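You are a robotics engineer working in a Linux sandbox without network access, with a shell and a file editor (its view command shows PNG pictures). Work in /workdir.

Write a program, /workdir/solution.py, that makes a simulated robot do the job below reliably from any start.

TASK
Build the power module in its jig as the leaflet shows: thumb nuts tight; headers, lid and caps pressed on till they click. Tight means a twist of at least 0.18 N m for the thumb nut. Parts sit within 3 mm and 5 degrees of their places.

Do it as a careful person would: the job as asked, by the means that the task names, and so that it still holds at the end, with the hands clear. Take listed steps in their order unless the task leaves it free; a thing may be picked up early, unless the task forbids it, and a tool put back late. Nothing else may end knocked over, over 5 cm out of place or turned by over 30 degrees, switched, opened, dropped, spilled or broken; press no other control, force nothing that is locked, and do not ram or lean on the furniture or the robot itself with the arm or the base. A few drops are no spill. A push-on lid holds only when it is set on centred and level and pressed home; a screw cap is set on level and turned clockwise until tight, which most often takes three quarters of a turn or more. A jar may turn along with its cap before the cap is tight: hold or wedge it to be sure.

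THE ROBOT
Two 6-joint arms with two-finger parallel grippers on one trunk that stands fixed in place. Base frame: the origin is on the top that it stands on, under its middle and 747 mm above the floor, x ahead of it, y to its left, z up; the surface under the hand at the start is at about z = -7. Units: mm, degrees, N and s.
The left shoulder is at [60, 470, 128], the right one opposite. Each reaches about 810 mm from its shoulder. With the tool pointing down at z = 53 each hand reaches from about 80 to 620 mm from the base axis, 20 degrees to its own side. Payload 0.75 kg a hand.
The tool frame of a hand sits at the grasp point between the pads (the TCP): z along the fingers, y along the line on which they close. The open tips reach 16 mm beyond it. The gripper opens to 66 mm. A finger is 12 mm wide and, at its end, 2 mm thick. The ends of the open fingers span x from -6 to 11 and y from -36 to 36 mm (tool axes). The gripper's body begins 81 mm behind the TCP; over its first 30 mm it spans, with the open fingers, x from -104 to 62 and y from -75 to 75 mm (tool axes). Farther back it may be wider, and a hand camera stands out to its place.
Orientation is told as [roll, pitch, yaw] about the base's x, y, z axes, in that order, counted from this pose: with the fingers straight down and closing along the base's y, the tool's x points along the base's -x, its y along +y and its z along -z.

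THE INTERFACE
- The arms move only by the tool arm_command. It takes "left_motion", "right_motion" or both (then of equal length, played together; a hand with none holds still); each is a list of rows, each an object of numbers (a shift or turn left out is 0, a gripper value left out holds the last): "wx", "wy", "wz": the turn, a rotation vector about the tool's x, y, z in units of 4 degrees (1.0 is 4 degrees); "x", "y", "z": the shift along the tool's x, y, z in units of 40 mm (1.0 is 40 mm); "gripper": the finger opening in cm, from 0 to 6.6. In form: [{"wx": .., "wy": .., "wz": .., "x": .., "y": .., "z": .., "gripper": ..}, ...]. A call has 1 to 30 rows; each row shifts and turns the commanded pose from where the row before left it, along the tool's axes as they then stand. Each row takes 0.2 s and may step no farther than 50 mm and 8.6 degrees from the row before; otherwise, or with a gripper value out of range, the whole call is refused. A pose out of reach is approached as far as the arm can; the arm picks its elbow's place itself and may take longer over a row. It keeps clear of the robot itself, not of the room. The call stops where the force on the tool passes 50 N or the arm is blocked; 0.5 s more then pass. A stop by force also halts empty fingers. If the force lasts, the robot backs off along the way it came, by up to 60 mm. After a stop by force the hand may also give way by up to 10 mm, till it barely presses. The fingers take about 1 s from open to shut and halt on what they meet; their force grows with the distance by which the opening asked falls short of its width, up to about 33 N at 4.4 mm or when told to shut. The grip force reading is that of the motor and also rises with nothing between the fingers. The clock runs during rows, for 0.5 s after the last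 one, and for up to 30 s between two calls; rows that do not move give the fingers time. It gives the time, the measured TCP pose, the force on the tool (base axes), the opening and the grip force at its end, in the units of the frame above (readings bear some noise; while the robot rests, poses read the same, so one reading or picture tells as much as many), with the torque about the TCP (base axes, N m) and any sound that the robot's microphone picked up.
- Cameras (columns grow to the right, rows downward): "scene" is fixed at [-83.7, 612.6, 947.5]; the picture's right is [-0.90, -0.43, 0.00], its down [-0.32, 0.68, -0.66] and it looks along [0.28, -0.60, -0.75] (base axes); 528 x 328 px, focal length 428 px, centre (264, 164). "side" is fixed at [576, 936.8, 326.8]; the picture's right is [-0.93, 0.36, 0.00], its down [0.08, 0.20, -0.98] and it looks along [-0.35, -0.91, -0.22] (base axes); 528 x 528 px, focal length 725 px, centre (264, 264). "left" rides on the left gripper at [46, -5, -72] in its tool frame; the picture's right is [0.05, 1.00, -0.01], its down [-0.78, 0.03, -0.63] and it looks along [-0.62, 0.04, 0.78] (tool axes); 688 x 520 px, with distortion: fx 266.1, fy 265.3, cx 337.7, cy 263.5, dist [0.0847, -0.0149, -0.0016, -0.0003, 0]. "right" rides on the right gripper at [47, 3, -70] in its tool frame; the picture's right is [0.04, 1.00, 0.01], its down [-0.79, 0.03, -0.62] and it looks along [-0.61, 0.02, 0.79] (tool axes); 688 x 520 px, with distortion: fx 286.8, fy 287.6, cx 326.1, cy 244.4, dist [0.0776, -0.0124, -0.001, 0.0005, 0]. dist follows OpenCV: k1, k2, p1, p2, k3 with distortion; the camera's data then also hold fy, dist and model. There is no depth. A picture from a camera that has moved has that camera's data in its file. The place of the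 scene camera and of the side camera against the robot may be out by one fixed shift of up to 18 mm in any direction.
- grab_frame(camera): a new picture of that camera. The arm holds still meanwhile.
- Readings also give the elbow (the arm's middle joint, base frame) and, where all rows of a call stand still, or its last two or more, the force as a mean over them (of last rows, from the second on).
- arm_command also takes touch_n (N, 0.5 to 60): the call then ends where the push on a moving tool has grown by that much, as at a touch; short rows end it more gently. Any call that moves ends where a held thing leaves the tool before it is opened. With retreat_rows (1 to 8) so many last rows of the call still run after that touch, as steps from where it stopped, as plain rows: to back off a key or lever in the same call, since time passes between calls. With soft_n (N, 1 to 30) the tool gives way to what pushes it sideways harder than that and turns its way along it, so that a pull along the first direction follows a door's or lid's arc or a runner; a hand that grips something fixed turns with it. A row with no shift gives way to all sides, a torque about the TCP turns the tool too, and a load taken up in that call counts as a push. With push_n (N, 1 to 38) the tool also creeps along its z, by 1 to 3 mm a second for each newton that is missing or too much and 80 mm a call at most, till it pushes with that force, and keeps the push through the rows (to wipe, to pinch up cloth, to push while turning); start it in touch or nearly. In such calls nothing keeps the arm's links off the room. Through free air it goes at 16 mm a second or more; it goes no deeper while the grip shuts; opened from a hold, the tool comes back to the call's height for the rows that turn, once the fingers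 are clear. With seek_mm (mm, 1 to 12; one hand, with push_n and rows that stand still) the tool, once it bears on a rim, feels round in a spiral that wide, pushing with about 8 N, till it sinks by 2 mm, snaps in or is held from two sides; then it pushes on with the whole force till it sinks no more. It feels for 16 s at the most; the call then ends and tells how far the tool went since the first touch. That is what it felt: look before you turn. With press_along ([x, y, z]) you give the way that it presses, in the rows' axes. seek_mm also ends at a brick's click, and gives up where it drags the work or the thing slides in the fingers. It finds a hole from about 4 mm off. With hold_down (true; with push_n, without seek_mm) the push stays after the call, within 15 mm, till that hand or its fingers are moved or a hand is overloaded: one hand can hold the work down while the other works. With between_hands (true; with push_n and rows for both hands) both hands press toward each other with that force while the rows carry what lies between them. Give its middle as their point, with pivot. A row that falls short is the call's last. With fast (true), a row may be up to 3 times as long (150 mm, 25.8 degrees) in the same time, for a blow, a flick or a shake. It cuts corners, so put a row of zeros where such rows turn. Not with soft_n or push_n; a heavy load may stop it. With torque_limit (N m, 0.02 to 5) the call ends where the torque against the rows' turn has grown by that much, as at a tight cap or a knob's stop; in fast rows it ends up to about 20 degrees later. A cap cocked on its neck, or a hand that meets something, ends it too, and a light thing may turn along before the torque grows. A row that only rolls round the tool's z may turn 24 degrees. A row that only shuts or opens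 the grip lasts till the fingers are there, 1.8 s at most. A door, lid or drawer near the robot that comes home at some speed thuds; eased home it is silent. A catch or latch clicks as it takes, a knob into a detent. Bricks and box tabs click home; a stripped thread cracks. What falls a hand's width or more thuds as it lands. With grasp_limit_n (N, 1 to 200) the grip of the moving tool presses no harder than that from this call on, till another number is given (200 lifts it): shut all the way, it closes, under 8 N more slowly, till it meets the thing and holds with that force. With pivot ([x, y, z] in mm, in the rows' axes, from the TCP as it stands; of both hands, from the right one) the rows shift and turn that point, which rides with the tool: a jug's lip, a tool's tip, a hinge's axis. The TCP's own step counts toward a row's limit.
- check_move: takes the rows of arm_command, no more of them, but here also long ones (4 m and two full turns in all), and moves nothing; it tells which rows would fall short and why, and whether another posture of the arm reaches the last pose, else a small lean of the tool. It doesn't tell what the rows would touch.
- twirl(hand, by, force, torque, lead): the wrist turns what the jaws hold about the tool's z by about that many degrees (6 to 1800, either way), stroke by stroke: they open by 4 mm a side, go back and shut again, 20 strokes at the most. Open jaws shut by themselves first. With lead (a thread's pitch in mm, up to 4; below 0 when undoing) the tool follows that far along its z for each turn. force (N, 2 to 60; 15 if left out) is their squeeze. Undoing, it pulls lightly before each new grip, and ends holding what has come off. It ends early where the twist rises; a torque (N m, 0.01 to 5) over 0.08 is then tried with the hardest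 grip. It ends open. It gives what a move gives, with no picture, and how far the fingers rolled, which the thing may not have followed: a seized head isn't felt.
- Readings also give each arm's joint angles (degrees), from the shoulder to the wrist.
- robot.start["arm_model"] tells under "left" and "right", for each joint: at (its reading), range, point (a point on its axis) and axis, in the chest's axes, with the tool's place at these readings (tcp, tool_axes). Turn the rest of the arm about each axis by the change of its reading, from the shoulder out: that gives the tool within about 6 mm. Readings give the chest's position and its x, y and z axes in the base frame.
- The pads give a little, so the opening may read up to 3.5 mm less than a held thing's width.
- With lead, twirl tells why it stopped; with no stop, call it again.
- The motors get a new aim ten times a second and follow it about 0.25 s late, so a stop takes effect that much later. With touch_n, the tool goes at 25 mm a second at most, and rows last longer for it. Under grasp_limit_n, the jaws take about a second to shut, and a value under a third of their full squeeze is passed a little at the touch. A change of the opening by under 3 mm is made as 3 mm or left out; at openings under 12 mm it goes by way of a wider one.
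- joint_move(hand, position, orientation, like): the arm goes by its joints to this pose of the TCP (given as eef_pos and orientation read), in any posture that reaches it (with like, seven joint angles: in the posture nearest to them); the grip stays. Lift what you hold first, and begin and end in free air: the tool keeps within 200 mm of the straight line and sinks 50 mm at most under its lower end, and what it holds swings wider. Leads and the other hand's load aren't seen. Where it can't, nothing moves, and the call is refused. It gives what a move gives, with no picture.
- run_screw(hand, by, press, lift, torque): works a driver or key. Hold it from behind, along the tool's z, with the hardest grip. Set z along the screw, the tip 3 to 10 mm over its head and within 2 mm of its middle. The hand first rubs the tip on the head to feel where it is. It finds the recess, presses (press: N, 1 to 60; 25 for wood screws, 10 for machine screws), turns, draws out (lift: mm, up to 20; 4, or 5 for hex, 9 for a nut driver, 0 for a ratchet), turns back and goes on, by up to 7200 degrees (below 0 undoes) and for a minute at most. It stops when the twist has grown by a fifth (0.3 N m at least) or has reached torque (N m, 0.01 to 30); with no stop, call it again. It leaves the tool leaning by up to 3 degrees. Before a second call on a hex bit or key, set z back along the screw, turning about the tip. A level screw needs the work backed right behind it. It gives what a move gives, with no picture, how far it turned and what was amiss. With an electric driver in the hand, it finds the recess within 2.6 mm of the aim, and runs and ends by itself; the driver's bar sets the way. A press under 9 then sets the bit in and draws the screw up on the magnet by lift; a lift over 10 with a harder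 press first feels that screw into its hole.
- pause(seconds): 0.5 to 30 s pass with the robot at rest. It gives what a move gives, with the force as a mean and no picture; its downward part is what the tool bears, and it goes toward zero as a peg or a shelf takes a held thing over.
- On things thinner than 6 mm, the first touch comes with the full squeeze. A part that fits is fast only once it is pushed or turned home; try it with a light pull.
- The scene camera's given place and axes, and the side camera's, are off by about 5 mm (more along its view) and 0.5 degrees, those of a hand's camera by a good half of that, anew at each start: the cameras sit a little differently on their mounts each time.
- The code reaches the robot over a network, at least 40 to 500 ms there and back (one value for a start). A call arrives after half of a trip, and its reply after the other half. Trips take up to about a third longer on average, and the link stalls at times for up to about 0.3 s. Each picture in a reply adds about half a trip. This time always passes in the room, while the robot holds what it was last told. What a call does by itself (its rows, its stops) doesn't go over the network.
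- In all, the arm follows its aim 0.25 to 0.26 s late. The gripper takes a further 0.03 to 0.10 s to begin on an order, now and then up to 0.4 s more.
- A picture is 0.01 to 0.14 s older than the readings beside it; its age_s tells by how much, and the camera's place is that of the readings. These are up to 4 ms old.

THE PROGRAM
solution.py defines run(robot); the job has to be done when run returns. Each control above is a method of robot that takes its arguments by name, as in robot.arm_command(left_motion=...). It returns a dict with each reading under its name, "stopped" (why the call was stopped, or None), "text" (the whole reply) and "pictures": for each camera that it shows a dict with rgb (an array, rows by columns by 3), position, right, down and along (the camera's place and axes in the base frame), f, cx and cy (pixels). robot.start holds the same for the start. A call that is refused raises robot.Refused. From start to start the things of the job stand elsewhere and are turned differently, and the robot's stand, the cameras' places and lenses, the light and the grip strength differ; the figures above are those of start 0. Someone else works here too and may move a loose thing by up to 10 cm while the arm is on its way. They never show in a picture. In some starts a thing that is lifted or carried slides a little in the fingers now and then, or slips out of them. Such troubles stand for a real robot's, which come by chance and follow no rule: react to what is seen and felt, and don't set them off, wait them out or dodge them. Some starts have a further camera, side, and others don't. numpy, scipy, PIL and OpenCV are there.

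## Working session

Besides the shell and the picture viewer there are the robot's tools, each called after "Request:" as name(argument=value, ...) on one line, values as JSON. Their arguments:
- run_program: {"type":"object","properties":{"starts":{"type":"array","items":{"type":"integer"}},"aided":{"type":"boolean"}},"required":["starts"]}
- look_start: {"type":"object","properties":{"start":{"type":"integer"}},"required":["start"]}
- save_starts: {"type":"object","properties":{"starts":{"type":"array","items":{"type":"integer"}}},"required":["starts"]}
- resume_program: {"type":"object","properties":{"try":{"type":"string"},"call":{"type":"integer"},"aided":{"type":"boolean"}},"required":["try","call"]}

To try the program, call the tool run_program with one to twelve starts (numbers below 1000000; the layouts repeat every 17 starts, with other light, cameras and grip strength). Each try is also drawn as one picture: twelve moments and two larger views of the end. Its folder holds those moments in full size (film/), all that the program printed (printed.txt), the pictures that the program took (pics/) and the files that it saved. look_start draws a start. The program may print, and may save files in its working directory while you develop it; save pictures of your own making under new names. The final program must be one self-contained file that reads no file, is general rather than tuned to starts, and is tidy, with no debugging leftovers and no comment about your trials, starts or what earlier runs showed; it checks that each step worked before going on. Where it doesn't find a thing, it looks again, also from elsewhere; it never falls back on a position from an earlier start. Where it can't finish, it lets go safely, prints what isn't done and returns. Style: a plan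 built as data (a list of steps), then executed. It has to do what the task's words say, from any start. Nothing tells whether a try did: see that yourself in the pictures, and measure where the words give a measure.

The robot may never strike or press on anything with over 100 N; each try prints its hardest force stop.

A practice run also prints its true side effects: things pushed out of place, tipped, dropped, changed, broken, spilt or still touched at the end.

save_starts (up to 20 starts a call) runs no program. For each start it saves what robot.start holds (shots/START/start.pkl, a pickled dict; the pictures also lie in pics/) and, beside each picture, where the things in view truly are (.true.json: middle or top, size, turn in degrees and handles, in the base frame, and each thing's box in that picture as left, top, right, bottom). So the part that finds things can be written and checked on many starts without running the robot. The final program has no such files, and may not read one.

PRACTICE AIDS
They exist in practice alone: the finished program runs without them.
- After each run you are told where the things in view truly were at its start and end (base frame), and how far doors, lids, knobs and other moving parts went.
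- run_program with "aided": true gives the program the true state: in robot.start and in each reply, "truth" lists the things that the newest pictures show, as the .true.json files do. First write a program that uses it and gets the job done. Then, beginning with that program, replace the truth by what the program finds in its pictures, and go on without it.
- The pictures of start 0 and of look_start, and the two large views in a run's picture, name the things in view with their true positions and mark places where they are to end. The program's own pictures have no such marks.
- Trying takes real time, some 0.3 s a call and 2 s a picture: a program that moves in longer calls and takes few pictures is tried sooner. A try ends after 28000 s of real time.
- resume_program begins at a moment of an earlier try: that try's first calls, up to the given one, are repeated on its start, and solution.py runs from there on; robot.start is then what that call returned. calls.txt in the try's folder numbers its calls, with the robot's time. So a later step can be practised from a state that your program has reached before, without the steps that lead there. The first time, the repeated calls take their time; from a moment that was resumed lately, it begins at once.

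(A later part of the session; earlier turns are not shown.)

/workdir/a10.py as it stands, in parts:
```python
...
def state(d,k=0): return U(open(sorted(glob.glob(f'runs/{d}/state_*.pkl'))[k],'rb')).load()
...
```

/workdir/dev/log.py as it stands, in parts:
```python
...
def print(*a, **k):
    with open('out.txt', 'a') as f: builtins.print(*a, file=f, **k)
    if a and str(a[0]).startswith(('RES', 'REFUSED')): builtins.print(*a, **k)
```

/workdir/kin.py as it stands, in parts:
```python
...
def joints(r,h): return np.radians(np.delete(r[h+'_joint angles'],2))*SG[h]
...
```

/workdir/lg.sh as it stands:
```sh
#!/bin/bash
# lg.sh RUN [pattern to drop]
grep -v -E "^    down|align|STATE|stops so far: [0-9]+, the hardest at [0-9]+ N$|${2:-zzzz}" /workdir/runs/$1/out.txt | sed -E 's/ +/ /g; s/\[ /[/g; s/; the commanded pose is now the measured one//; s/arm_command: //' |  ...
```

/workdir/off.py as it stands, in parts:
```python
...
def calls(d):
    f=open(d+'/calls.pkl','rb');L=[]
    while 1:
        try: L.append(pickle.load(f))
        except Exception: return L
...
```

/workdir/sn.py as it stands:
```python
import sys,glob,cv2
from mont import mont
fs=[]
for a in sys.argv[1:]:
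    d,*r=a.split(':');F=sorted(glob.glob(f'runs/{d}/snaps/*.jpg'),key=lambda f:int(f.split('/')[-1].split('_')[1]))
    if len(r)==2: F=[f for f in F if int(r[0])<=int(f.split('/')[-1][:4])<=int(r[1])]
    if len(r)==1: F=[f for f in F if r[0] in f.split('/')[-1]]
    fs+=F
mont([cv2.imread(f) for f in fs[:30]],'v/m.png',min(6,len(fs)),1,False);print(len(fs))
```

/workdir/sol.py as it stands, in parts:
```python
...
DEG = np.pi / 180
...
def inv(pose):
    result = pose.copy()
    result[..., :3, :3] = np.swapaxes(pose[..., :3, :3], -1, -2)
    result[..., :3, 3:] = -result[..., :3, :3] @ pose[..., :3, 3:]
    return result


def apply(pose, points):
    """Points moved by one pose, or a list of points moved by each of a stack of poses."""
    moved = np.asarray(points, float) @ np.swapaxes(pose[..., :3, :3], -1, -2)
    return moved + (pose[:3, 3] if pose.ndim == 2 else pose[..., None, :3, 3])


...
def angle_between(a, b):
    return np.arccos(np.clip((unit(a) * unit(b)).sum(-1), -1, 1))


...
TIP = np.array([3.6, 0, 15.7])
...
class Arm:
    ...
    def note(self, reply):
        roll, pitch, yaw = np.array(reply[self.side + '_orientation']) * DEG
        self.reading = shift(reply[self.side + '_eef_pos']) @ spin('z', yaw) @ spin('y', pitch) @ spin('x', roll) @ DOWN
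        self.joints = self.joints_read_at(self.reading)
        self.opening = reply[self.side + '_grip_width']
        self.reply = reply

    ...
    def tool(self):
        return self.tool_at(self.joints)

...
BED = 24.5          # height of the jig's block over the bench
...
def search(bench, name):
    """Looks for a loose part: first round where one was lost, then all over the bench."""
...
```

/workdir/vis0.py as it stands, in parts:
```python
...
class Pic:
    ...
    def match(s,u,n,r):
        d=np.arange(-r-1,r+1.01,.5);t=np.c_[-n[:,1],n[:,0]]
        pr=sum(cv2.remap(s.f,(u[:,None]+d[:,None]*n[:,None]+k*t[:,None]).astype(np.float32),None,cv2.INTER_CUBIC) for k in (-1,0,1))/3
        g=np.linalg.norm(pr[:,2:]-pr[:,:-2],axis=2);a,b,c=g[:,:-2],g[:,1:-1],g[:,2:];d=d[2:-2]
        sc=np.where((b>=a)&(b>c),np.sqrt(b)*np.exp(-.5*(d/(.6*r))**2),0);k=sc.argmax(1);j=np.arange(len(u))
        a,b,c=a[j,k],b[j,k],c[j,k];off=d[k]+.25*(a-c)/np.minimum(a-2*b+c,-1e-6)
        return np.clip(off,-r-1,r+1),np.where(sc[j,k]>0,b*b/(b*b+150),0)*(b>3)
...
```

View /workdir/v/m.png

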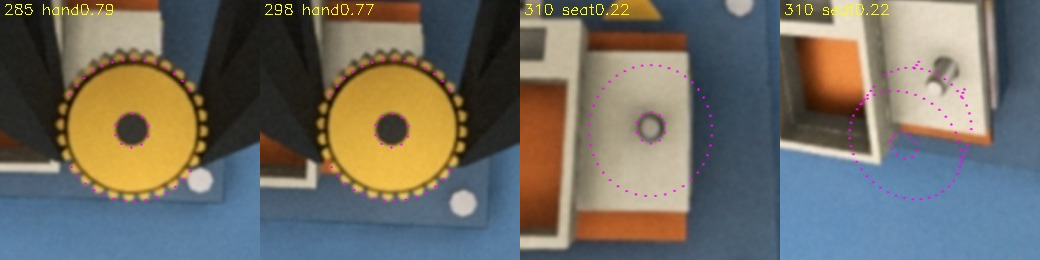

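```bash
cd /workdir && cat a10.py off.py mont.py; python3 sn.py 018_start1:162:250 018_start1:338:338
```

```text
from off import *
import off
class U(pickle.Unpickler):
    def persistent_load(s,k): return None if k=='ROBOT' else getattr(sol,k)
def state(d,k=0): return U(open(sorted(glob.glob(f'runs/{d}/state_*.pkl'))[k],'rb')).load()
def pics(d,b,lo=0,hi=9999):
    rb=Fake('runs/'+d);return [pic_at(rb,b,n) for n in rb.png if lo<=n<=hi]
if __name__=='__main__':
  ims=[]
  for d in ('010_start1','010_start5','010_start0'):
    b=state(d)[0];J=b.fixtures['jig'].place;s=b.scale;C=[]
    for p in pics(d,b,5,150):
        for k in BOTH:
            x=apply(J,np.array([k*72,0,BED+12])*s);e=p.camera[:3,3]-x;q=apply(inv(p.camera),x)
            if q[2]>10 and not p.is_blind(p.project(q)) and p.opening>60: C.append((np.linalg.norm(e)/np.sin(angle_between(e,Z))/p.lens[0,0],p,x,e))
    for _,p,x,e in sorted(C,key=lambda c:c[0])[:6]:
        im=np.nan_to_num(p.colours_at(sheet(shift(x)@spin('z',np.arctan2(e[1],e[0])+90*DEG)@spin('x',90*DEG),24*s,34*s,.1*s)))[:340,:240,::-1].astype(np.uint8).copy()
        for h in range(0,30,5): cv2.line(im,(0,290-10*h),(15,290-10*h),(0,255,255));cv2.putText(im,str(h),(18,294-10*h),0,.4,(0,255,255))
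        for w in (-3,-2,2,3): cv2.line(im,(120+10*w,0),(120+10*w,40),(0,255,255))
        ims.append(im)
  mont(ims,'v/m.png',6,1,False)
"""offline helpers: replay of logged runs"""
import os
os.environ["OMP_NUM_THREADS"]=os.environ["OPENBLAS_NUM_THREADS"]="1"
from sol import *
import sol,pickle,glob,time,sys
from mont import mont
np.set_printoptions(precision=2,suppress=True,linewidth=220)
U6=np.array([1,1,1,DEG,DEG,DEG])
def calls(d):
    f=open(d+'/calls.pkl','rb');L=[]
    while 1:
        try: L.append(pickle.load(f))
        except Exception: return L
class Fake:
    class Refused(Exception): pass
    def __init__(s,d): s.d=d;s.L=calls(d);s.start=s.L[0][2];s.n=0;s.png=dict(zip([n for n,c in enumerate(s.L) if c[0]=='grab_frame'],sorted([f for f in glob.glob(d+'/pics/*.png') if '/000_' not in f],key=lambda f:int(f.split('/')[-1].split('_')[0]))))
    def frame(s,n):
        r=s.L[n][2];c=s.L[n][1]['camera'];return {**r,'pictures':{c:{**r['pictures'][c],'rgb':cv2.imread(s.png[n])[...,::-1]}}}
    def grab_frame(s,camera): s.n+=1;return s.frame(s.n)
def pic_at(rb,b,n):
    arm=[a for a in b.arms if a.side==rb.L[n][1]['camera']][0]
    arm.note([r for _,_,r in rb.L[:n] if 'left_eef_pos' in r][-1]);p=Picture(rb.frame(n)['pictures'][arm.side],arm);p.n=n;return p
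def survey_dir(i): return [d for d in sorted(glob.glob(f'runs/0[01]?_start{i}')) if os.path.exists(d+'/cal.pkl')][-1]
def load(i,cal='cal2.pkl'):
    d=survey_dir(i);rb=Fake(d);b=Bench(rb);c=Calibration(b,np.eye(4));v,m=pickle.load(open(f'{d}/{cal}','rb'))
    for k,a in enumerate(b.arms): a.mount=m[k];a.errors=v[18*k:][:18];a.calibrated=True
    c.values=v[:len(c.values)].copy();c.publish()
    return b,c,[pic_at(rb,b,n) for n,(name,kw,r) in enumerate(rb.L) if name=='grab_frame']
def sheet2(T,x0,x1,y0,y1,step):
    x,y=np.meshgrid(np.arange(x0,x1,step),np.arange(y1,y0,-step));return apply(T,np.dstack([x,y,0*x]))
def draw(p,items,k=2,camera=None,others=()):
    im=cv2.resize(p.rgb[...,::-1],None,fx=k,fy=k,interpolation=cv2.INTER_CUBIC);allp=[]
    for sh,T in items:
        for u in visible_edges(View(p,p.camera if camera is None else camera),sh,T,others)[1]:
            allp.append(u*k);cv2.circle(im,tuple(np.rint(((u+.5)*k-.5)*16).astype(int)),14,(255,0,255),-1,cv2.LINE_AA,4)
    return im,np.array(allp)
def crop(p,items,size=260,camera=None,others=(),text='',pad=.62):
    u=draw(p,items,1,camera,others)[1]
    if not len(u): return np.zeros((size,size,3),np.uint8)
    c=(u.min(0)+u.max(0))/2;r=np.ptp(u,axis=0).max()*pad+3;k=int(np.ceil(size/2/r))
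    im=cv2.resize(cv2.getRectSubPix(draw(p,items,k,camera,others)[0],(int(2*r*k),)*2,tuple(c*k)),(size,size),interpolation=cv2.INTER_AREA)[::-1,::-1].copy()
    cv2.putText(im,text,(3,14),0,.45,(0,255,255));return im

def load2(i):
    from tr import truth
    b,c,P=load(i)
    for a in b.arms:
        a.grey=np.nanmedian(np.vstack([p.colours_at(sheet(b.fixtures[n].place@shift([0,0,5.5]),180,220,12)).reshape(-1,3) for n in ('left tray','right tray') for p in P if p.arm is a]),0)
    b.shapes={n:model(k.model,b.scale) for n,k in KINDS.items()}
    return b,c,P
import sys,cv2,numpy as np,glob
def mont(files,out,cols=2,scale=1.0,rot=True,crop=None):
    ims=[]
    for f in files:
        im=cv2.imread(f) if isinstance(f,str) else f
        if rot and im.shape[1]==688: im=im[::-1,::-1].copy()
        if im.shape[:2]!=(520,688) and isinstance(f,str):
            c=np.zeros((520,688,3),np.uint8); c[:min(520,im.shape[0]),:min(688,im.shape[1])]=im[:520,:688]; im=c
        if crop: im=im[crop[1]:crop[3],crop[0]:crop[2]]
        im=cv2.resize(im,None,fx=scale,fy=scale,interpolation=cv2.INTER_CUBIC if scale>1 else cv2.INTER_AREA)
        if isinstance(f,str): cv2.putText(im,f.split('/')[-1][:-4],(3,16),0,0.55,(0,255,255),1)
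        ims.append(im)
    while len(ims)%cols: ims.append(np.zeros_like(ims[0]))
    cv2.imwrite(out,np.vstack([np.hstack(ims[k:k+cols]) for k in range(0,len(ims),cols)]))
if __name__=='__main__':
    run,cols,scale=sys.argv[1],int(sys.argv[2]),float(sys.argv[3])
    d=glob.glob(f'runs/{run}*')[0]
    mont([glob.glob(f'{d}/pics/{int(n):03d}_*.png')[0] for n in sys.argv[4:]],'v/m.png',cols,scale)
18
```

View /workdir/v/m.png

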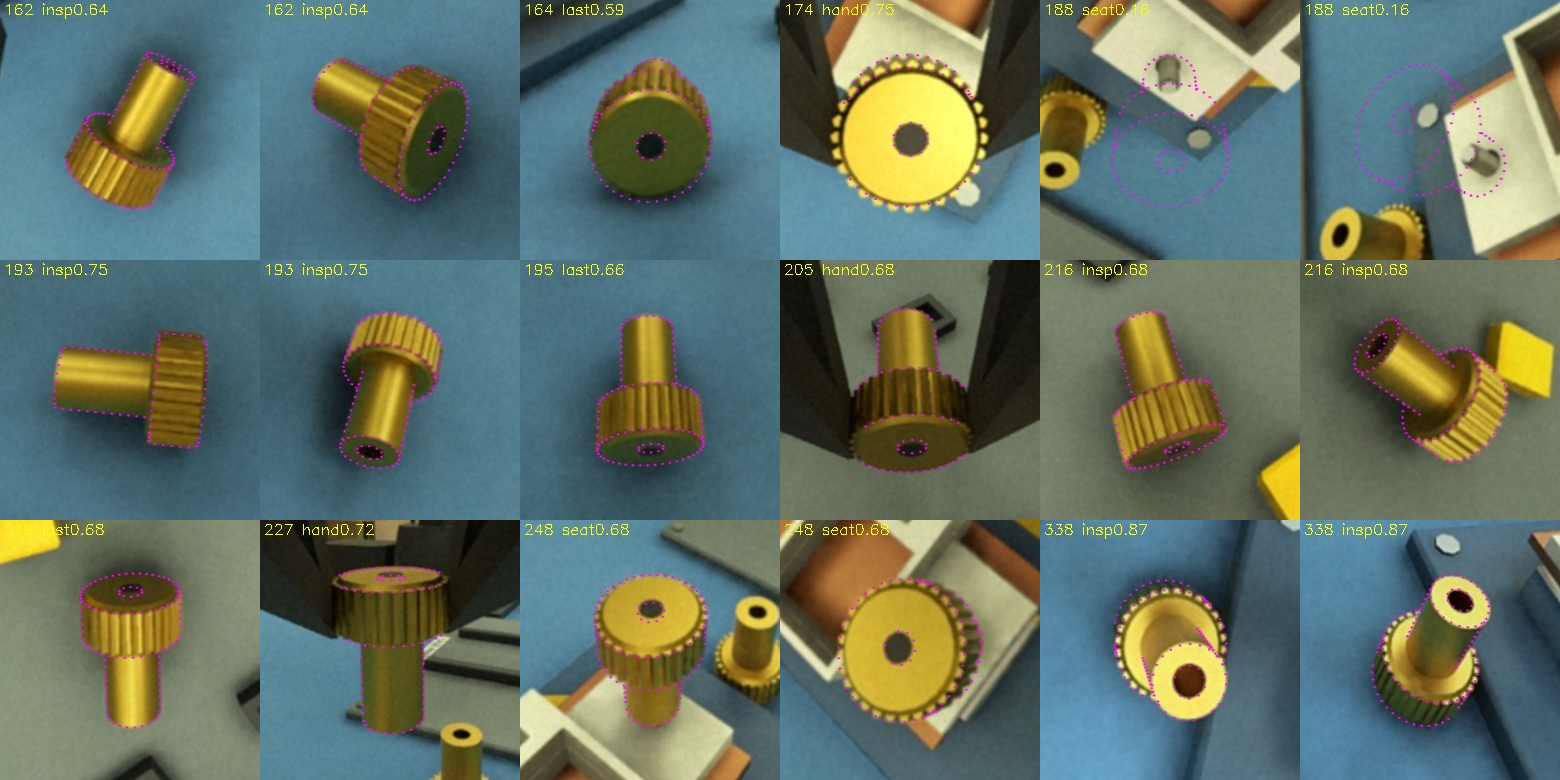

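```bash
cd /workdir && ./lg.sh 018_start4 | sed -n '/== 3 /,/== 4 /p'; ./lg.sh 018_start6 | sed -n '/== 2 /,/== 6 /p'; ./lg.sh 018_start4 | grep -B7 -A7 "fingers missed" | head -30; ./lg.sh 018_start2 | sed -n '/== 4 /,$p' | head -24
```

```text
== 3 tighten the nut (-72, 0, 10)
tighten the nut: the fingers slip on the nut
RES #283 tighten the nut the fingers slip on the nut
 #307 stopped in row 5 (left hand): the torque grew by the amount asked
 twists #313 [0.22 0.21 0.33 0.36 0.36] 0.09
 tight after 2 0.33
 seat nut #321 0.66 176 [-0.08 0.08 0.01 0.08 -0.01 -0. ]
== 4 set in the nut (72, 0, 10)
== 2 set in the nut (-72, 0, 10)
 inspect nut #158 0.8 2 [-0.22 -0.25 -0.03 -0.77 1.25 -0.03]
 grasp right 10.4 True leans [45, 45] [373.34 -145.37 10.07] [270.71 84.36 29.33]
 last look #160 0.68 [-0.63 0.2 -1.55 0.46 -1.75 0. ]
 gripped #167 23.2 of 24.6 32.5 [0.8 -0.51 0.33 0.14 -0. 0.14]
 in hand #170 0.8 44 [-1.3 -0.09 3.67] [-0.06 2.79 -0.05]
 at #177 [-0.28 0.74 8.21 0.28 -0.06 0.31] [-0.1, 1.0, 2.4]
 at #178 [-1.65 0.29 5.77 0.35 0.32 0.48] [-0.1, 1.8, 5.8]
 seat nut #186 0.18 176 [-1.94 -2.19 0.4 -2.96 3.23 0. ]
set in the nut: the nut is not on its seat
RES #186 set in the nut the nut is not on its seat
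 inspect nut #191 0.85 2 [0.11 0.15 0.27 0.37 -0.8 0.02]
 grasp right 12.3 True leans [47, 45] [506.17 -247.86 4.11] [270.71 84.36 29.33]
 last look #193 0.67 [-0.21 -0.24 -1.54 -0.35 -0.99 0.01]
 gripped #198 23.2 of 24.6 33.1 [1.26 -0.07 0.82 0.09 0.11 -0.27]
 in hand #201 0.77 44 [-0.85 0.06 2.81] [-0.04 1.35 -0.04]
 at #206 [0.07 -0.05 8.04 -0.29 0.08 0.13] [1.1, 2.0, 2.6]
 at #207 [-0.95 -0.32 5.76 -0.28 0.29 0.08] [1.5, 2.6, 5.0]
 seat nut #215 0.74 194 [-0.21 -0.07 5.61 -0.05 0.11 -0. ]
== 3 tighten the nut (-72, 0, 10)
tighten the nut: the fingers slip on the nut
RES #268 tighten the nut the fingers slip on the nut
 #294 stopped in row 4 (left hand): the torque grew by the amount asked
 twists #301 [0.06 0.18 0.27 0.34 0.37 0.38] 0.14
 tight after 2 0.34
 seat nut #309 0.7 174 [-0.03 -0.09 0.09 -0.12 0.22 -0. ]
== 4 set in the nut (72, 0, 10)
 spot warm [138.94 117.06 2.19] nut 0.84
 inspect nut #318 0.78 2 [0.34 -0.29 0. -2.02 -3.2 0.01]
 grasp left 12.6 True leans [34, 60] [141.89 118.93 4.11] [281.76 -49.55 29.33]
 last look #321 0.75 [-0.29 0.16 -0.65 0.11 0.98 0. ]
 gripped #326 23.2 of 24.6 33.1 [-0.53 0.17 1.53 -0.25 -0.41 -0.03]
 in hand #329 0.77 60 [-1.48 0.14 1.56] [-0.07 -0.33 -0.12]
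 at #334 [-0.38 0.36 7.73 0.6 -0.26 0.21] [1.1, -1.0, 2.5]
 at #335 [-1.09 0.34 4.67 0.47 -0.2 0.26] [1.8, -1.2, 4.3]
 seat nut #343 0.7 194 [-0.28 -0.12 5.68 -0.06 0.24 0. ]
== 5 tighten the nut (72, 0, 10)
tighten the nut: the fingers slip on the nut
RES #384 tighten the nut the fingers slip on the nut
 #420 stopped in row 4 (right hand): the torque grew by the amount asked
 twists #425 [0.03 0.49 0.49 0.54] 0.13
 tight after 4 0.49
 seat nut #433 0.68 175 [-0.06 0. 0.01 0.19 -0.17 -0. ]
== 6 set in the substrate (-34.5, 6.5, 4)
 seat green header #694 0.77 146 [-0.36 0.65 0.11 1.23 0.59 -1.22]
== 13 set in the yellow header (34.5, -20.4, 12)
 inspect yellow header #698 0.83 2 [-0.12 -0.01 0.45 -0.1 -0.03 -0.39]
 ends [np.float64(8.261347494062205), 1.2]
 grasp right 16.5 False leans [30, 60] [196.06 -175.25 8.91] [275. -175. 4.32]
 last look #702 0.82 [0.14 -0.28 -0.15 0.92 0.39 -0.19]
 gripped #711 29.4 of 17.1 24.9 [-0.05 0.01 0.09 0.06 0.1 -0.26]
set in the yellow header: the fingers missed the yellow header
RES #711 set in the yellow header the fingers missed the yellow header
 inspect yellow header #719 0.77 2 [1.54 1.1 -0.45 0.06 1.87 0.54]
 grasp right 16.3 False leans [30, 60] [194.67 -176.67 8.73] [275. -175. 4.32]
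 last look #721 0.88 [0.24 0.55 0.31 -0.12 0.24 0.28]
 gripped #730 16.2 of 17.1 22.9 [0.2 -0.8 -0.24 0.41 -0. -0.52]
 in hand #733 0.9 47 [0.23 0.26 -0.37] [0.01 0.35 0.04]
 set down #738 [-2.37 -1.05 -0.04 0.04 0.88 0.15]
 inspect yellow header #746 0.88 2 [0. 0.08 0.62 -0.02 -0.77 -0.21]
== 4 set in the nut (72, 0, 10)
 inspect nut #265 0.72 2 [0.38 0.11 -0.37 -0.05 -0.27 -0. ]
 grasp right 10.7 True leans [38, 53] [328.3 -200.5 15.69] [267.34 -34.08 36.61]
 last look #267 0.74 [0.16 -0.1 -0.04 -0.12 0.59 -0. ]
 gripped #274 25.2 of 26.3 33.1 [0.21 0.14 1.97 -0.05 -0.2 -0.09]
 in hand #277 0.75 55 [-1.46 -0.08 -0.43] [0.39 -4.08 0.55]
 at #282 [-0.11 0.56 10.11 -0.05 0.05 -0.16] [0.8, 0.7, 4.4]
 at #283 [-1.63 2.08 10.1 0.14 0.73 -0.39] [-0.3, 0.0, 8.0]
 in hand #286 0.7 55 [0. 0. 0.] [0. -0. 0.]
 at #291 [-0.53 0.71 10.13 0.23 0.33 -0.13] [1.1, 1.5, 4.1]
 at #292 [-1.86 1.42 10.11 0.31 0.92 -0.3 ] [-1.5, -1.8, 8.6]
 in hand #295 0.7 55 [0. 0. 0.] [0. -0. 0.]
 at #298 [-0.39 1.22 9.65 0.12 0.24 0.06] [0.6, 0.6, 3.7]
 at #299 [-1.74 2.66 9.64 0.26 0.93 -0.19] [0.4, 0.1, 9.2]
 in hand #302 0.73 55 [-0.03 0.11 0.15] [0.02 0.13 0.03]
 at #305 [0. -0. 10.04 -0.18 0.19 0.13] [-0.2, -2.3, 5.4]
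 at #306 [-0.02 0.04 10.01 -0.11 0.78 0.26] [-3.1, -7.9, 12.1]
 in hand #309 0.75 52 [-0.71 0.09 4.9 ] [-0.35 7.78 -0.38]
 at #314 [-0.28 0.09 7.98 -0.01 -0.16 -0.14] [0.5, 2.7, 4.3]
 at #315 [-0.87 0.51 6.12 -0. 0.13 -0.13] [0.5, 0.8, 4.9]
 seat nut #323 0.25 196 [-0.56 0.25 5.12 0.58 -0.25 -0. ]
set in the nut: the nut is not on its seat
RES #323 set in the nut the nut is not on its seat
 spot warm [306.2 -237.63 6.9 ] nut 0.91
```

```bash
cd /workdir && cat > st.py <<'EOF'
"""seat statistics: st.py RUN.."""
import sys,glob,re,collections,numpy as np
np.set_printoptions(precision=2,suppress=True,linewidth=200)
D=collections.defaultdict(list)
for r in sys.argv[1:]:
  for f in sorted(glob.glob(f'runs/{r}*/out.txt')):
    act=None;last=None
    for l in open(f):
        if l.startswith('=='): act=l.split()[2]
        v=re.search(r'\[([^\]]*)\]',l)
        if l.startswith('    at'): last=np.array(v[1].split(),float)
        m=re.match(r'  seat (.*) #\d+ ([\d.]+)',l)
        if m and float(m[2])>.42:
            n=m[1].split()[-1];D[n,act].append(np.r_[np.array(v[1].split(),float),float(m[2])])
            if act=='set' and last is not None: D[n,'at'].append(np.r_[last,0])
for k in sorted(D):
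    A=np.array(D[k]);print('%-10s%-8s%3d'%(*k,len(A)),np.median(A,0),'sd',A.std(0)[:6],'z',A[:,2].min(),A[:,2].max(),'sc',A[:,6].min())
EOF
python3 st.py 018 | sed -E 's/ +/ /g'
```

```text
cap at 9 [ 0.4 0.12 2.23 0.05 0.09 -0.01 0. ] sd [0.46 0.44 0.51 0.11 0.1 0.17] z 1.05 2.51 sc 0.0
cap press 9 [ 0.01 0.04 0.12 -0.08 -0.1 0. 0.82] sd [0.36 0.34 0.15 0.15 0.15 0. ] z -0.14 0.37 sc 0.8
cap set 9 [-0.21 0.25 1.28 0.02 0.16 0. 0.81] sd [0.44 0.42 0.13 0.22 0.24 0. ] z 1.06 1.45 sc 0.79
header at 9 [0.1 0.1 1.51 0.03 0.08 0.16 0. ] sd [0.17 0.53 0.54 0.26 0.17 0.21] z 0.89 2.57 sc 0.0
header press 9 [-0.08 0.01 0.41 -0.14 0.12 0.13 0.83] sd [0.13 0.24 0.16 0.53 0.29 1.07] z 0.11 0.69 sc 0.77
header set 9 [ 0.2 0.27 1.7 0.1 -0.36 0.12 0.87] sd [0.34 0.36 0.2 0.72 0.29 1.05] z 1.3 1.93 sc 0.75
housing at 7 [ 0.19 0.04 1.07 0.1 -0.07 0.12 0. ] sd [0.22 0.39 0.78 0.13 0.08 0.17] z -0.03 2.22 sc 0.0
housing set 7 [ 0.2 0.23 0.06 -0.03 -0.01 0.08 0.96] sd [0.18 0.33 0.89 1.83 0.05 0.12] z -0.08 2.58 sc 0.92
lid at 3 [-0.15 -0.81 10.76 -0.21 0. 0.06 0. ] sd [0.36 0.48 3.48 0.11 0.08 0.15] z 9.89 17.66 sc 0.0
lid press 3 [-0.01 -0.47 -0.04 -0.73 0.04 -0.71 0.87] sd [0.03 0.17 0.13 0.36 0.04 0.27] z -0.12 0.18 sc 0.82
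lid set 3 [-0.04 -0.55 1.29 -0.81 0.05 -0.92 0.9 ] sd [0.08 0.18 0.12 0.1 0.05 0.14] z 1.07 1.34 sc 0.89
nut at 8 [-0.42 0. 5.55 0.07 0.1 0.21 0. ] sd [0.5 0.3 0.8 0.23 0.21 0.16] z 4.13 6.59 sc 0.0
nut set 8 [-0.01 -0.04 5.64 -0.04 0.07 0. 0.7 ] sd [0.19 0.11 0.59 0.1 0.12 0. ] z 4.54 6.17 sc 0.68
nut tighten 8 [-0.04 0.02 0.01 0.01 -0.04 0. 0.68] sd [0.1 0.08 0.15 0.14 0.2 0. ] z -0.36 0.12 sc 0.61
plate at 6 [ 0.77 -0.05 2.76 0.2 -0.11 -0.02 0. ] sd [0.8 0.17 2. 0.12 0.23 0.15] z -0.55 6.0 sc 0.0
plate set 6 [ 0.29 -0.04 -0.1 -0.12 -0.05 -0.01 0.94] sd [0.4 0.27 0.14 0.22 0.09 0.1 ] z -0.32 0.09 sc 0.93
substrate at 9 [-0.11 0.24 0.17 -0.07 0.06 0.06 0. ] sd [0.31 0.36 0.28 0.14 0.12 0.3 ] z -0.34 0.51 sc 0.0
substrate set 9 [ 0. 0.14 0.63 -0.13 0.06 0.03 0.89] sd [0.28 0.38 0.2 0.5 0.27 0.09] z 0.36 1.13 sc 0.72
```

```bash
cd /workdir && cat > tl.py <<'EOF'
"""tl.py RUN lo hi : tool tip per call, in jig frame"""
from a10 import *
d,lo,hi=sys.argv[1],int(sys.argv[2]),int(sys.argv[3])
b=state(d)[0];L=calls('runs/'+d);J=b.fixtures['jig'].place
n0=int(sorted(glob.glob(f'runs/{d}/state_*.pkl'))[0][-8:-4]) if L[0][2]['clock']>5 else 0
for n in range(lo,min(hi+1,len(L)+n0)):
    name,kw,r=L[n-n0]
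    if name=='grab_frame' or 'refused' in r: continue
    side=kw.get('hand') or ('left' if 'left_motion' in kw else 'right');a=b.arms[side=='right'];a.note(r)
    rows=kw.get(side+'_motion',[]);what='J' if name=='joint_move' else 'g%.0f'%(rows[0]['gripper']*10) if 'gripper' in rows[0] else 'r%d'%len(rows)
    print(n,side[0],what,apply(inv(J)@a.tool,TIP*Z).round(1),'lean %.1f'%(angle_between(a.tool[:3,2],-Z)/DEG),'j5 %.0f'%(a.joints[5]/DEG),a.opening,r[side+'_wrist_force'],'%.2f'%a.twist_felt)
EOF
python3 tl.py 018_start6 352 384 | sed -E 's/ +/ /g'; python3 tl.py 018_start4 703 713| sed -E 's/ +/ /g'; python3 sn.py 018_start4:698:721 018_start2:277:353
```

```text
352 r r1 [68.2 -0.5 50.4] lean 0.5 j5 4 36.0 [0.1, 0.0, 2.0] 0.13
353 r r1 [67.7 -1.1 50.5] lean 0.6 j5 7 36.0 [-0.4, 0.5, 2.4] 0.11
354 r g36 [67.3 -1. 50.3] lean 0.6 j5 7 36.0 [1.2, 2.3, 2.1] 0.14
355 r J [69.4 -1.1 49.8] lean 0.7 j5 -140 36.0 [-1.7, -4.7, 0.4] -0.10
356 r g0 [68.1 -2.1 49.3] lean 0.7 j5 -140 22.8 [-1.3, -0.2, 0.5] -0.13
357 r r5 [64.9 -0.5 49.1] lean 0.6 j5 -51 22.8 [1.9, 4.5, 0.4] 0.17
358 r r5 [66.4 2.5 48.8] lean 0.4 j5 39 22.8 [0.6, 0.9, -0.8] 0.08
359 r r5 [69.6 0.8 48.5] lean 0.6 j5 130 22.8 [-0.2, -0.4, -0.3] 0.12
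360 r g36 [69.6 0.8 48.5] lean 0.6 j5 130 35.6 [1.8, 1.4, 0.2] 0.04
361 r J [69.5 0.6 47.9] lean 0.6 j5 -139 35.6 [1.7, 2.3, 1.2] -0.12
362 r g0 [67.8 -2.7 48.1] lean 0.8 j5 -140 22.4 [-1.4, -0.4, -0.2] -0.11
363 r r5 [64.4 -0.5 47.5] lean 0.7 j5 -51 22.4 [4.0, 8.6, -0.7] 0.15
364 r r5 [66.3 3. 47.3] lean 0.4 j5 39 22.4 [3.8, 5.8, -0.9] 0.05
365 r r5 [70. 0.5 47.2] lean 0.6 j5 130 22.4 [1.5, 2.0, 0.3] 0.19
366 r g36 [70.8 0.1 47.3] lean 0.9 j5 130 35.6 [0.3, -0.8, -0.8] 0.02
367 r J [71.4 0.2 47. ] lean 1.0 j5 -139 35.6 [-1.6, -1.9, -0.5] -0.15
368 r g0 [67.8 -2.4 46.9] lean 0.8 j5 -140 22.0 [-1.2, -3.2, -0.2] -0.10
369 r r5 [64.8 -0.6 46.6] lean 0.5 j5 -51 22.0 [2.4, 4.7, 0.8] 0.12
370 r r5 [66.5 2.6 46.5] lean 0.3 j5 39 22.0 [0.1, 1.2, 0.0] 0.13
371 r r5 [69.6 0.7 46.1] lean 0.7 j5 129 22.0 [-0.2, -0.7, -1.0] 0.12
372 r g36 [70.8 -0.2 46.1] lean 1.1 j5 130 36.0 [-0.2, 0.1, -1.7] 0.09
373 r J [70.5 -0.4 45.8] lean 1.1 j5 -140 36.0 [0.0, 0.4, -1.6] -0.11
374 r g0 [67.7 -2.5 45.6] lean 0.8 j5 -140 22.4 [1.5, 5.3, -0.4] -0.05
375 r r5 [64.5 -0.5 45.5] lean 0.4 j5 -51 22.4 [2.7, 5.7, -3.6] 0.15
376 r r5 [66.6 2.4 45.3] lean 0.2 j5 39 22.4 [2.7, 3.6, -1.8] 0.08
377 r r5 [69.7 0.6 44.8] lean 0.9 j5 129 22.4 [3.4, 4.9, -0.1] 0.08
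378 r g36 [70. 0.4 44.9] lean 1.0 j5 130 36.4 [3.8, 5.3, 0.1] 0.10
379 r J [70.4 -1. 44.4] lean 1.2 j5 -140 36.4 [0.0, 1.4, -2.4] -0.09
380 r g0 [67.9 -2. 44.5] lean 0.9 j5 -140 22.0 [4.6, 9.3, -0.7] -0.08
381 r r5 [65. -0.2 44.2] lean 0.4 j5 -51 22.0 [3.0, 6.1, -3.3] 0.12
382 r r5 [66.6 2.1 44. ] lean 0.2 j5 39 22.0 [0.9, 1.5, -4.5] 0.13
383 r r5 [69. 0.7 43.6] lean 0.7 j5 129 22.0 [2.1, 3.9, -1.0] 0.16
384 r g36 [71.6 -1. 43.9] lean 1.5 j5 130 36.0 [-0.4, -1.6, -2.1] 0.12
703 r g29 [153. -65.9 50.5] lean 29.7 j5 -35 29.4 [-1.5, -9.1, 0.5] -0.07
704 r r3 [174.8 -61.2 20.7] lean 30.0 j5 -34 29.4 [0.3, 1.0, 3.8] 0.08
705 r J [177.8 -61.2 13.6] lean 29.7 j5 -33 29.4 [-0.1, 1.2, 3.3] 0.07
706 r J [179.3 -59.1 7.4] lean 30.0 j5 -34 29.0 [-2.3, 3.1, 10.5] -0.17
707 r J [174.4 -59.4 16.2] lean 29.4 j5 -33 29.4 [0.2, -1.0, -5.2] 0.12
708 r J [177.5 -58.6 7. ] lean 29.6 j5 -34 29.4 [-2.6, 1.6, 11.2] -0.23
709 r J [174.9 -59.8 16.6] lean 29.2 j5 -34 29.4 [1.1, -0.4, -5.3] 0.08
710 r J [177.4 -58.5 7.3] lean 29.7 j5 -34 29.4 [-1.8, 4.1, 10.6] -0.21
711 r g0 [177.4 -58.4 7.2] lean 29.8 j5 -34 29.4 [-4.3, -0.2, 10.9] -0.29
712 r J [177.7 -59.2 7.4] lean 29.9 j5 -34 27.5 [-1.3, -2.3, -0.6] -0.01
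713 r g38 [176.8 -60.3 7.6] lean 29.8 j5 -34 37.8 [-0.4, -1.1, -1.6] 0.03
18
```

View /workdir/v/m.png

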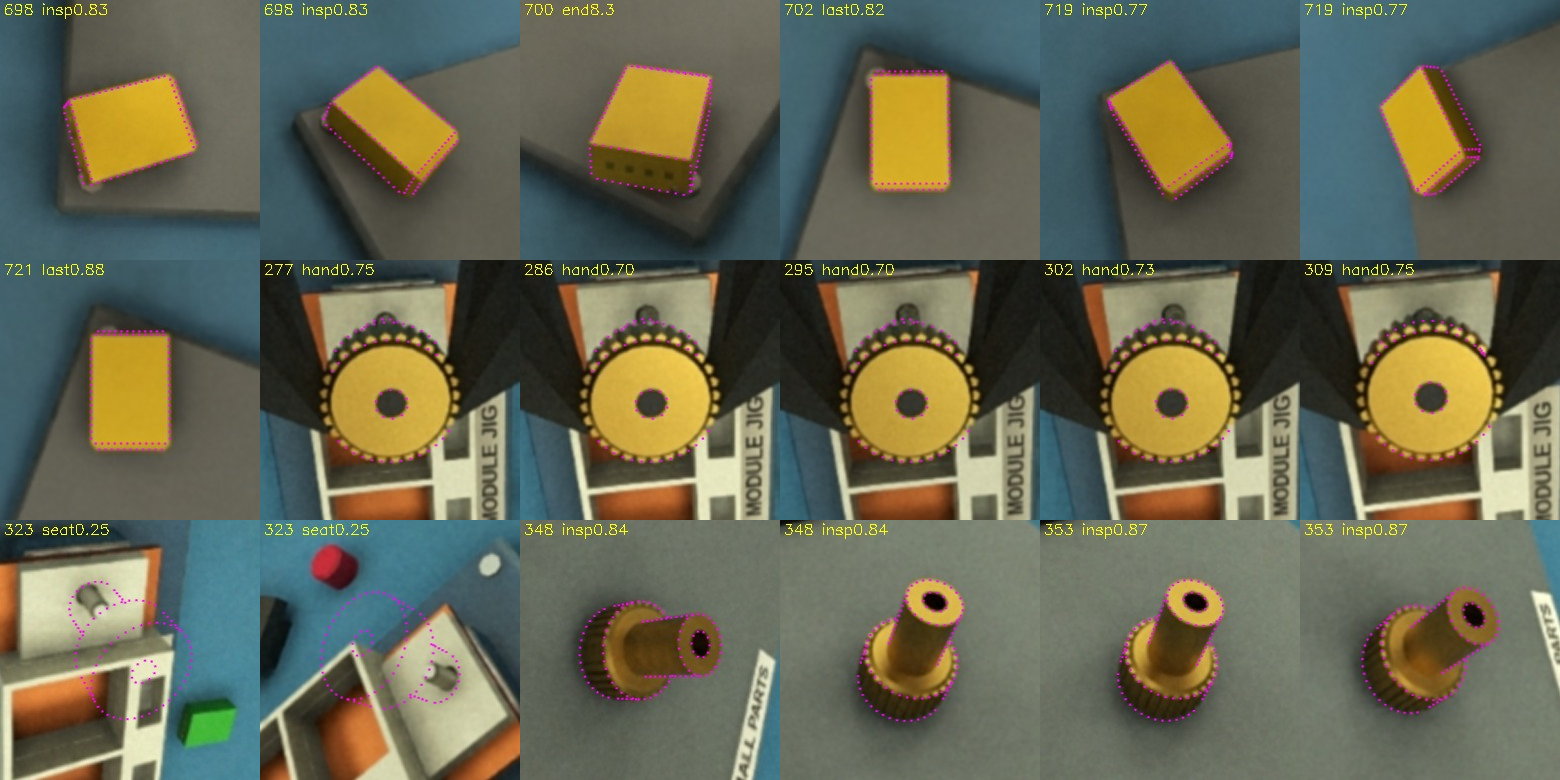

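```bash
cd /workdir && cat > a20.py <<'EOF'
from a10 import *
for d in ('018_start6','018_start4','018_start3','018_start1'):
    b=state(d)[0];L=calls('runs/'+d);J=b.fixtures['jig'].place;out=[];ln=0
    for n,(name,kw,r) in enumerate(L):
        if name!='arm_command': continue
        side='left' if 'left_motion' in kw else 'right';a=b.arms[side=='right']
        if 'torque_limit' in kw:
            a.note(r);k=np.sign(apply(inv(J),a.tool[:3,3])[0]);stud=apply(J,np.array([k*72,0,BED+38])*b.scale)
            if n-ln>20: out.append([side,n,[]])
            ln=n;out[-1][2].append(np.r_[apply(inv(a.tool),stud),a.opening])
    for side,n,A in out:
        A=np.array(A);print(d,side,n,len(A),'first',A[:3].mean(0),'last',A[-3:].mean(0),'sd',A.std(0))
EOF
python3 a20.py| sed -E 's/ +/ /g'; grep -h "gripped" runs/018_start3/out.txt | sed -E 's/ +/ /g' | tail -12;  grep "gripped" runs/018_start3/out.txt | tail -1 | awk '{print substr($2,2)}' | xargs -I{} sh -c 'python3 tl.py 018_start3 $(({}-5)) $(({}+1))'
```

```text
018_start6 left 229 27 first [ 0.2 -0.02 6.3 22.8 ] last [-0.71 0.08 7.71 23.6 ] sd [1.34 0.19 2.63 0.68]
018_start6 right 357 27 first [ 2.44 0.01 6.17 22.8 ] last [ 1.09 0.09 5.38 23.73] sd [0.93 0.18 1.99 0.75]
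018_start4 left 256 21 first [ 0.63 0.04 7.26 23.9 ] last [ 0.78 0.06 5.88 24.03] sd [0.49 0.09 1.21 0.12]
018_start4 right 386 21 first [ 1.76 -0.03 7.06 23.9 ] last [ 3.17 0.07 0.5 22.83] sd [0.71 0.18 2.25 0.45]
018_start3 left 197 26 first [ 0.65 -0.04 8.6 24.8 ] last [ 0.77 0.13 1.9 24.8 ] sd [0.89 0.14 2.24 0.04]
018_start3 right 306 26 first [ 0.79 -0.04 8.51 24.8 ] last [ 0.8 -0.02 3.14 24.87] sd [0.77 0.14 1.84 0.06]
018_start1 right 265 27 first [-0.34 -0.31 4.03 23.2 ] last [ 1.5 0.16 -1.18 23.87] sd [0.61 0.24 1.66 0.24]
 gripped #274 24.5 of 25.7 32.5 [ 0.61 -0.26 0.57 -0.06 0.23 -1.06]
 gripped #379 10.6 of 11.5 32.6 [ 0.76 -0.46 1.16 0.2 0.3 -0.1 ]
 gripped #411 10.4 of 11.5 32.6 [-0.02 0.19 0.71 -0. 0. 0.01]
 gripped #443 10.3 of 11.5 32.5 [ 0.67 -0.01 0.26 -0.1 0.19 -0.01]
 gripped #479 16.6 of 17.6 24.0 [ 0.85 -2.02 0.26 0.77 -0.09 0.12]
 gripped #502 6.7 of 7.7 25.7 [ 0.77 -0.05 1.65 -0. 0.4 -0.01]
 gripped #553 16.6 of 17.6 22.3 [-0.18 1.2 -0.08 -0.39 -0.32 -0.62]
 gripped #604 16.6 of 17.6 23.3 [-0.72 -3.11 -0.04 0.78 -0.41 -0.01]
 gripped #653 39.4 of 40.5 22.2 [-0.51 -0.33 0.82 0.1 -0.09 0.1 ]
 gripped #710 17.1 of 18.4 21.8 [-0.1 1.11 1.21 -0.39 0.01 -0.18]
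 gripped #762 17.3 of 18.4 23.2 [ 0.35 -0.17 0.82 -0.01 0.2 -0. ]
 gripped #810 16.9 of 18.4 22.3 [ 0.94 0.85 1.17 -0.19 0.08 -0.39]
805 r r3 [341.7 151.5  23.9] lean 0.1 j5 -71 30.8 [1.0, -0.2, 3.5] -0.01
806 r J [339.1 150.5  17.3] lean 0.5 j5 -71 30.8 [1.9, 0.2, 2.6] -0.05
807 r J [343.  151.9   7.3] lean 0.4 j5 -72 30.8 [0.9, -0.8, 3.5] 0.03
808 r J [337.8 155.1  20.2] lean 0.6 j5 -70 30.8 [1.2, -0.5, -4.4] 0.13
809 r J [341.9 152.7   8.7] lean 0.1 j5 -71 30.8 [0.5, 1.7, 2.8] -0.14
810 r g0 [342.9 151.8   7.5] lean 0.1 j5 -72 16.9 [2.7, 1.8, 5.4] -0.05
811 r r6 [342.5 154.1  50.7] lean 0.9 j5 -72 16.9 [0.7, -0.3, -4.3] -0.00
```

```bash
cd /workdir && python3 sn.py 018_start3:370:432 018_start3:644:740
```

```text
28
```

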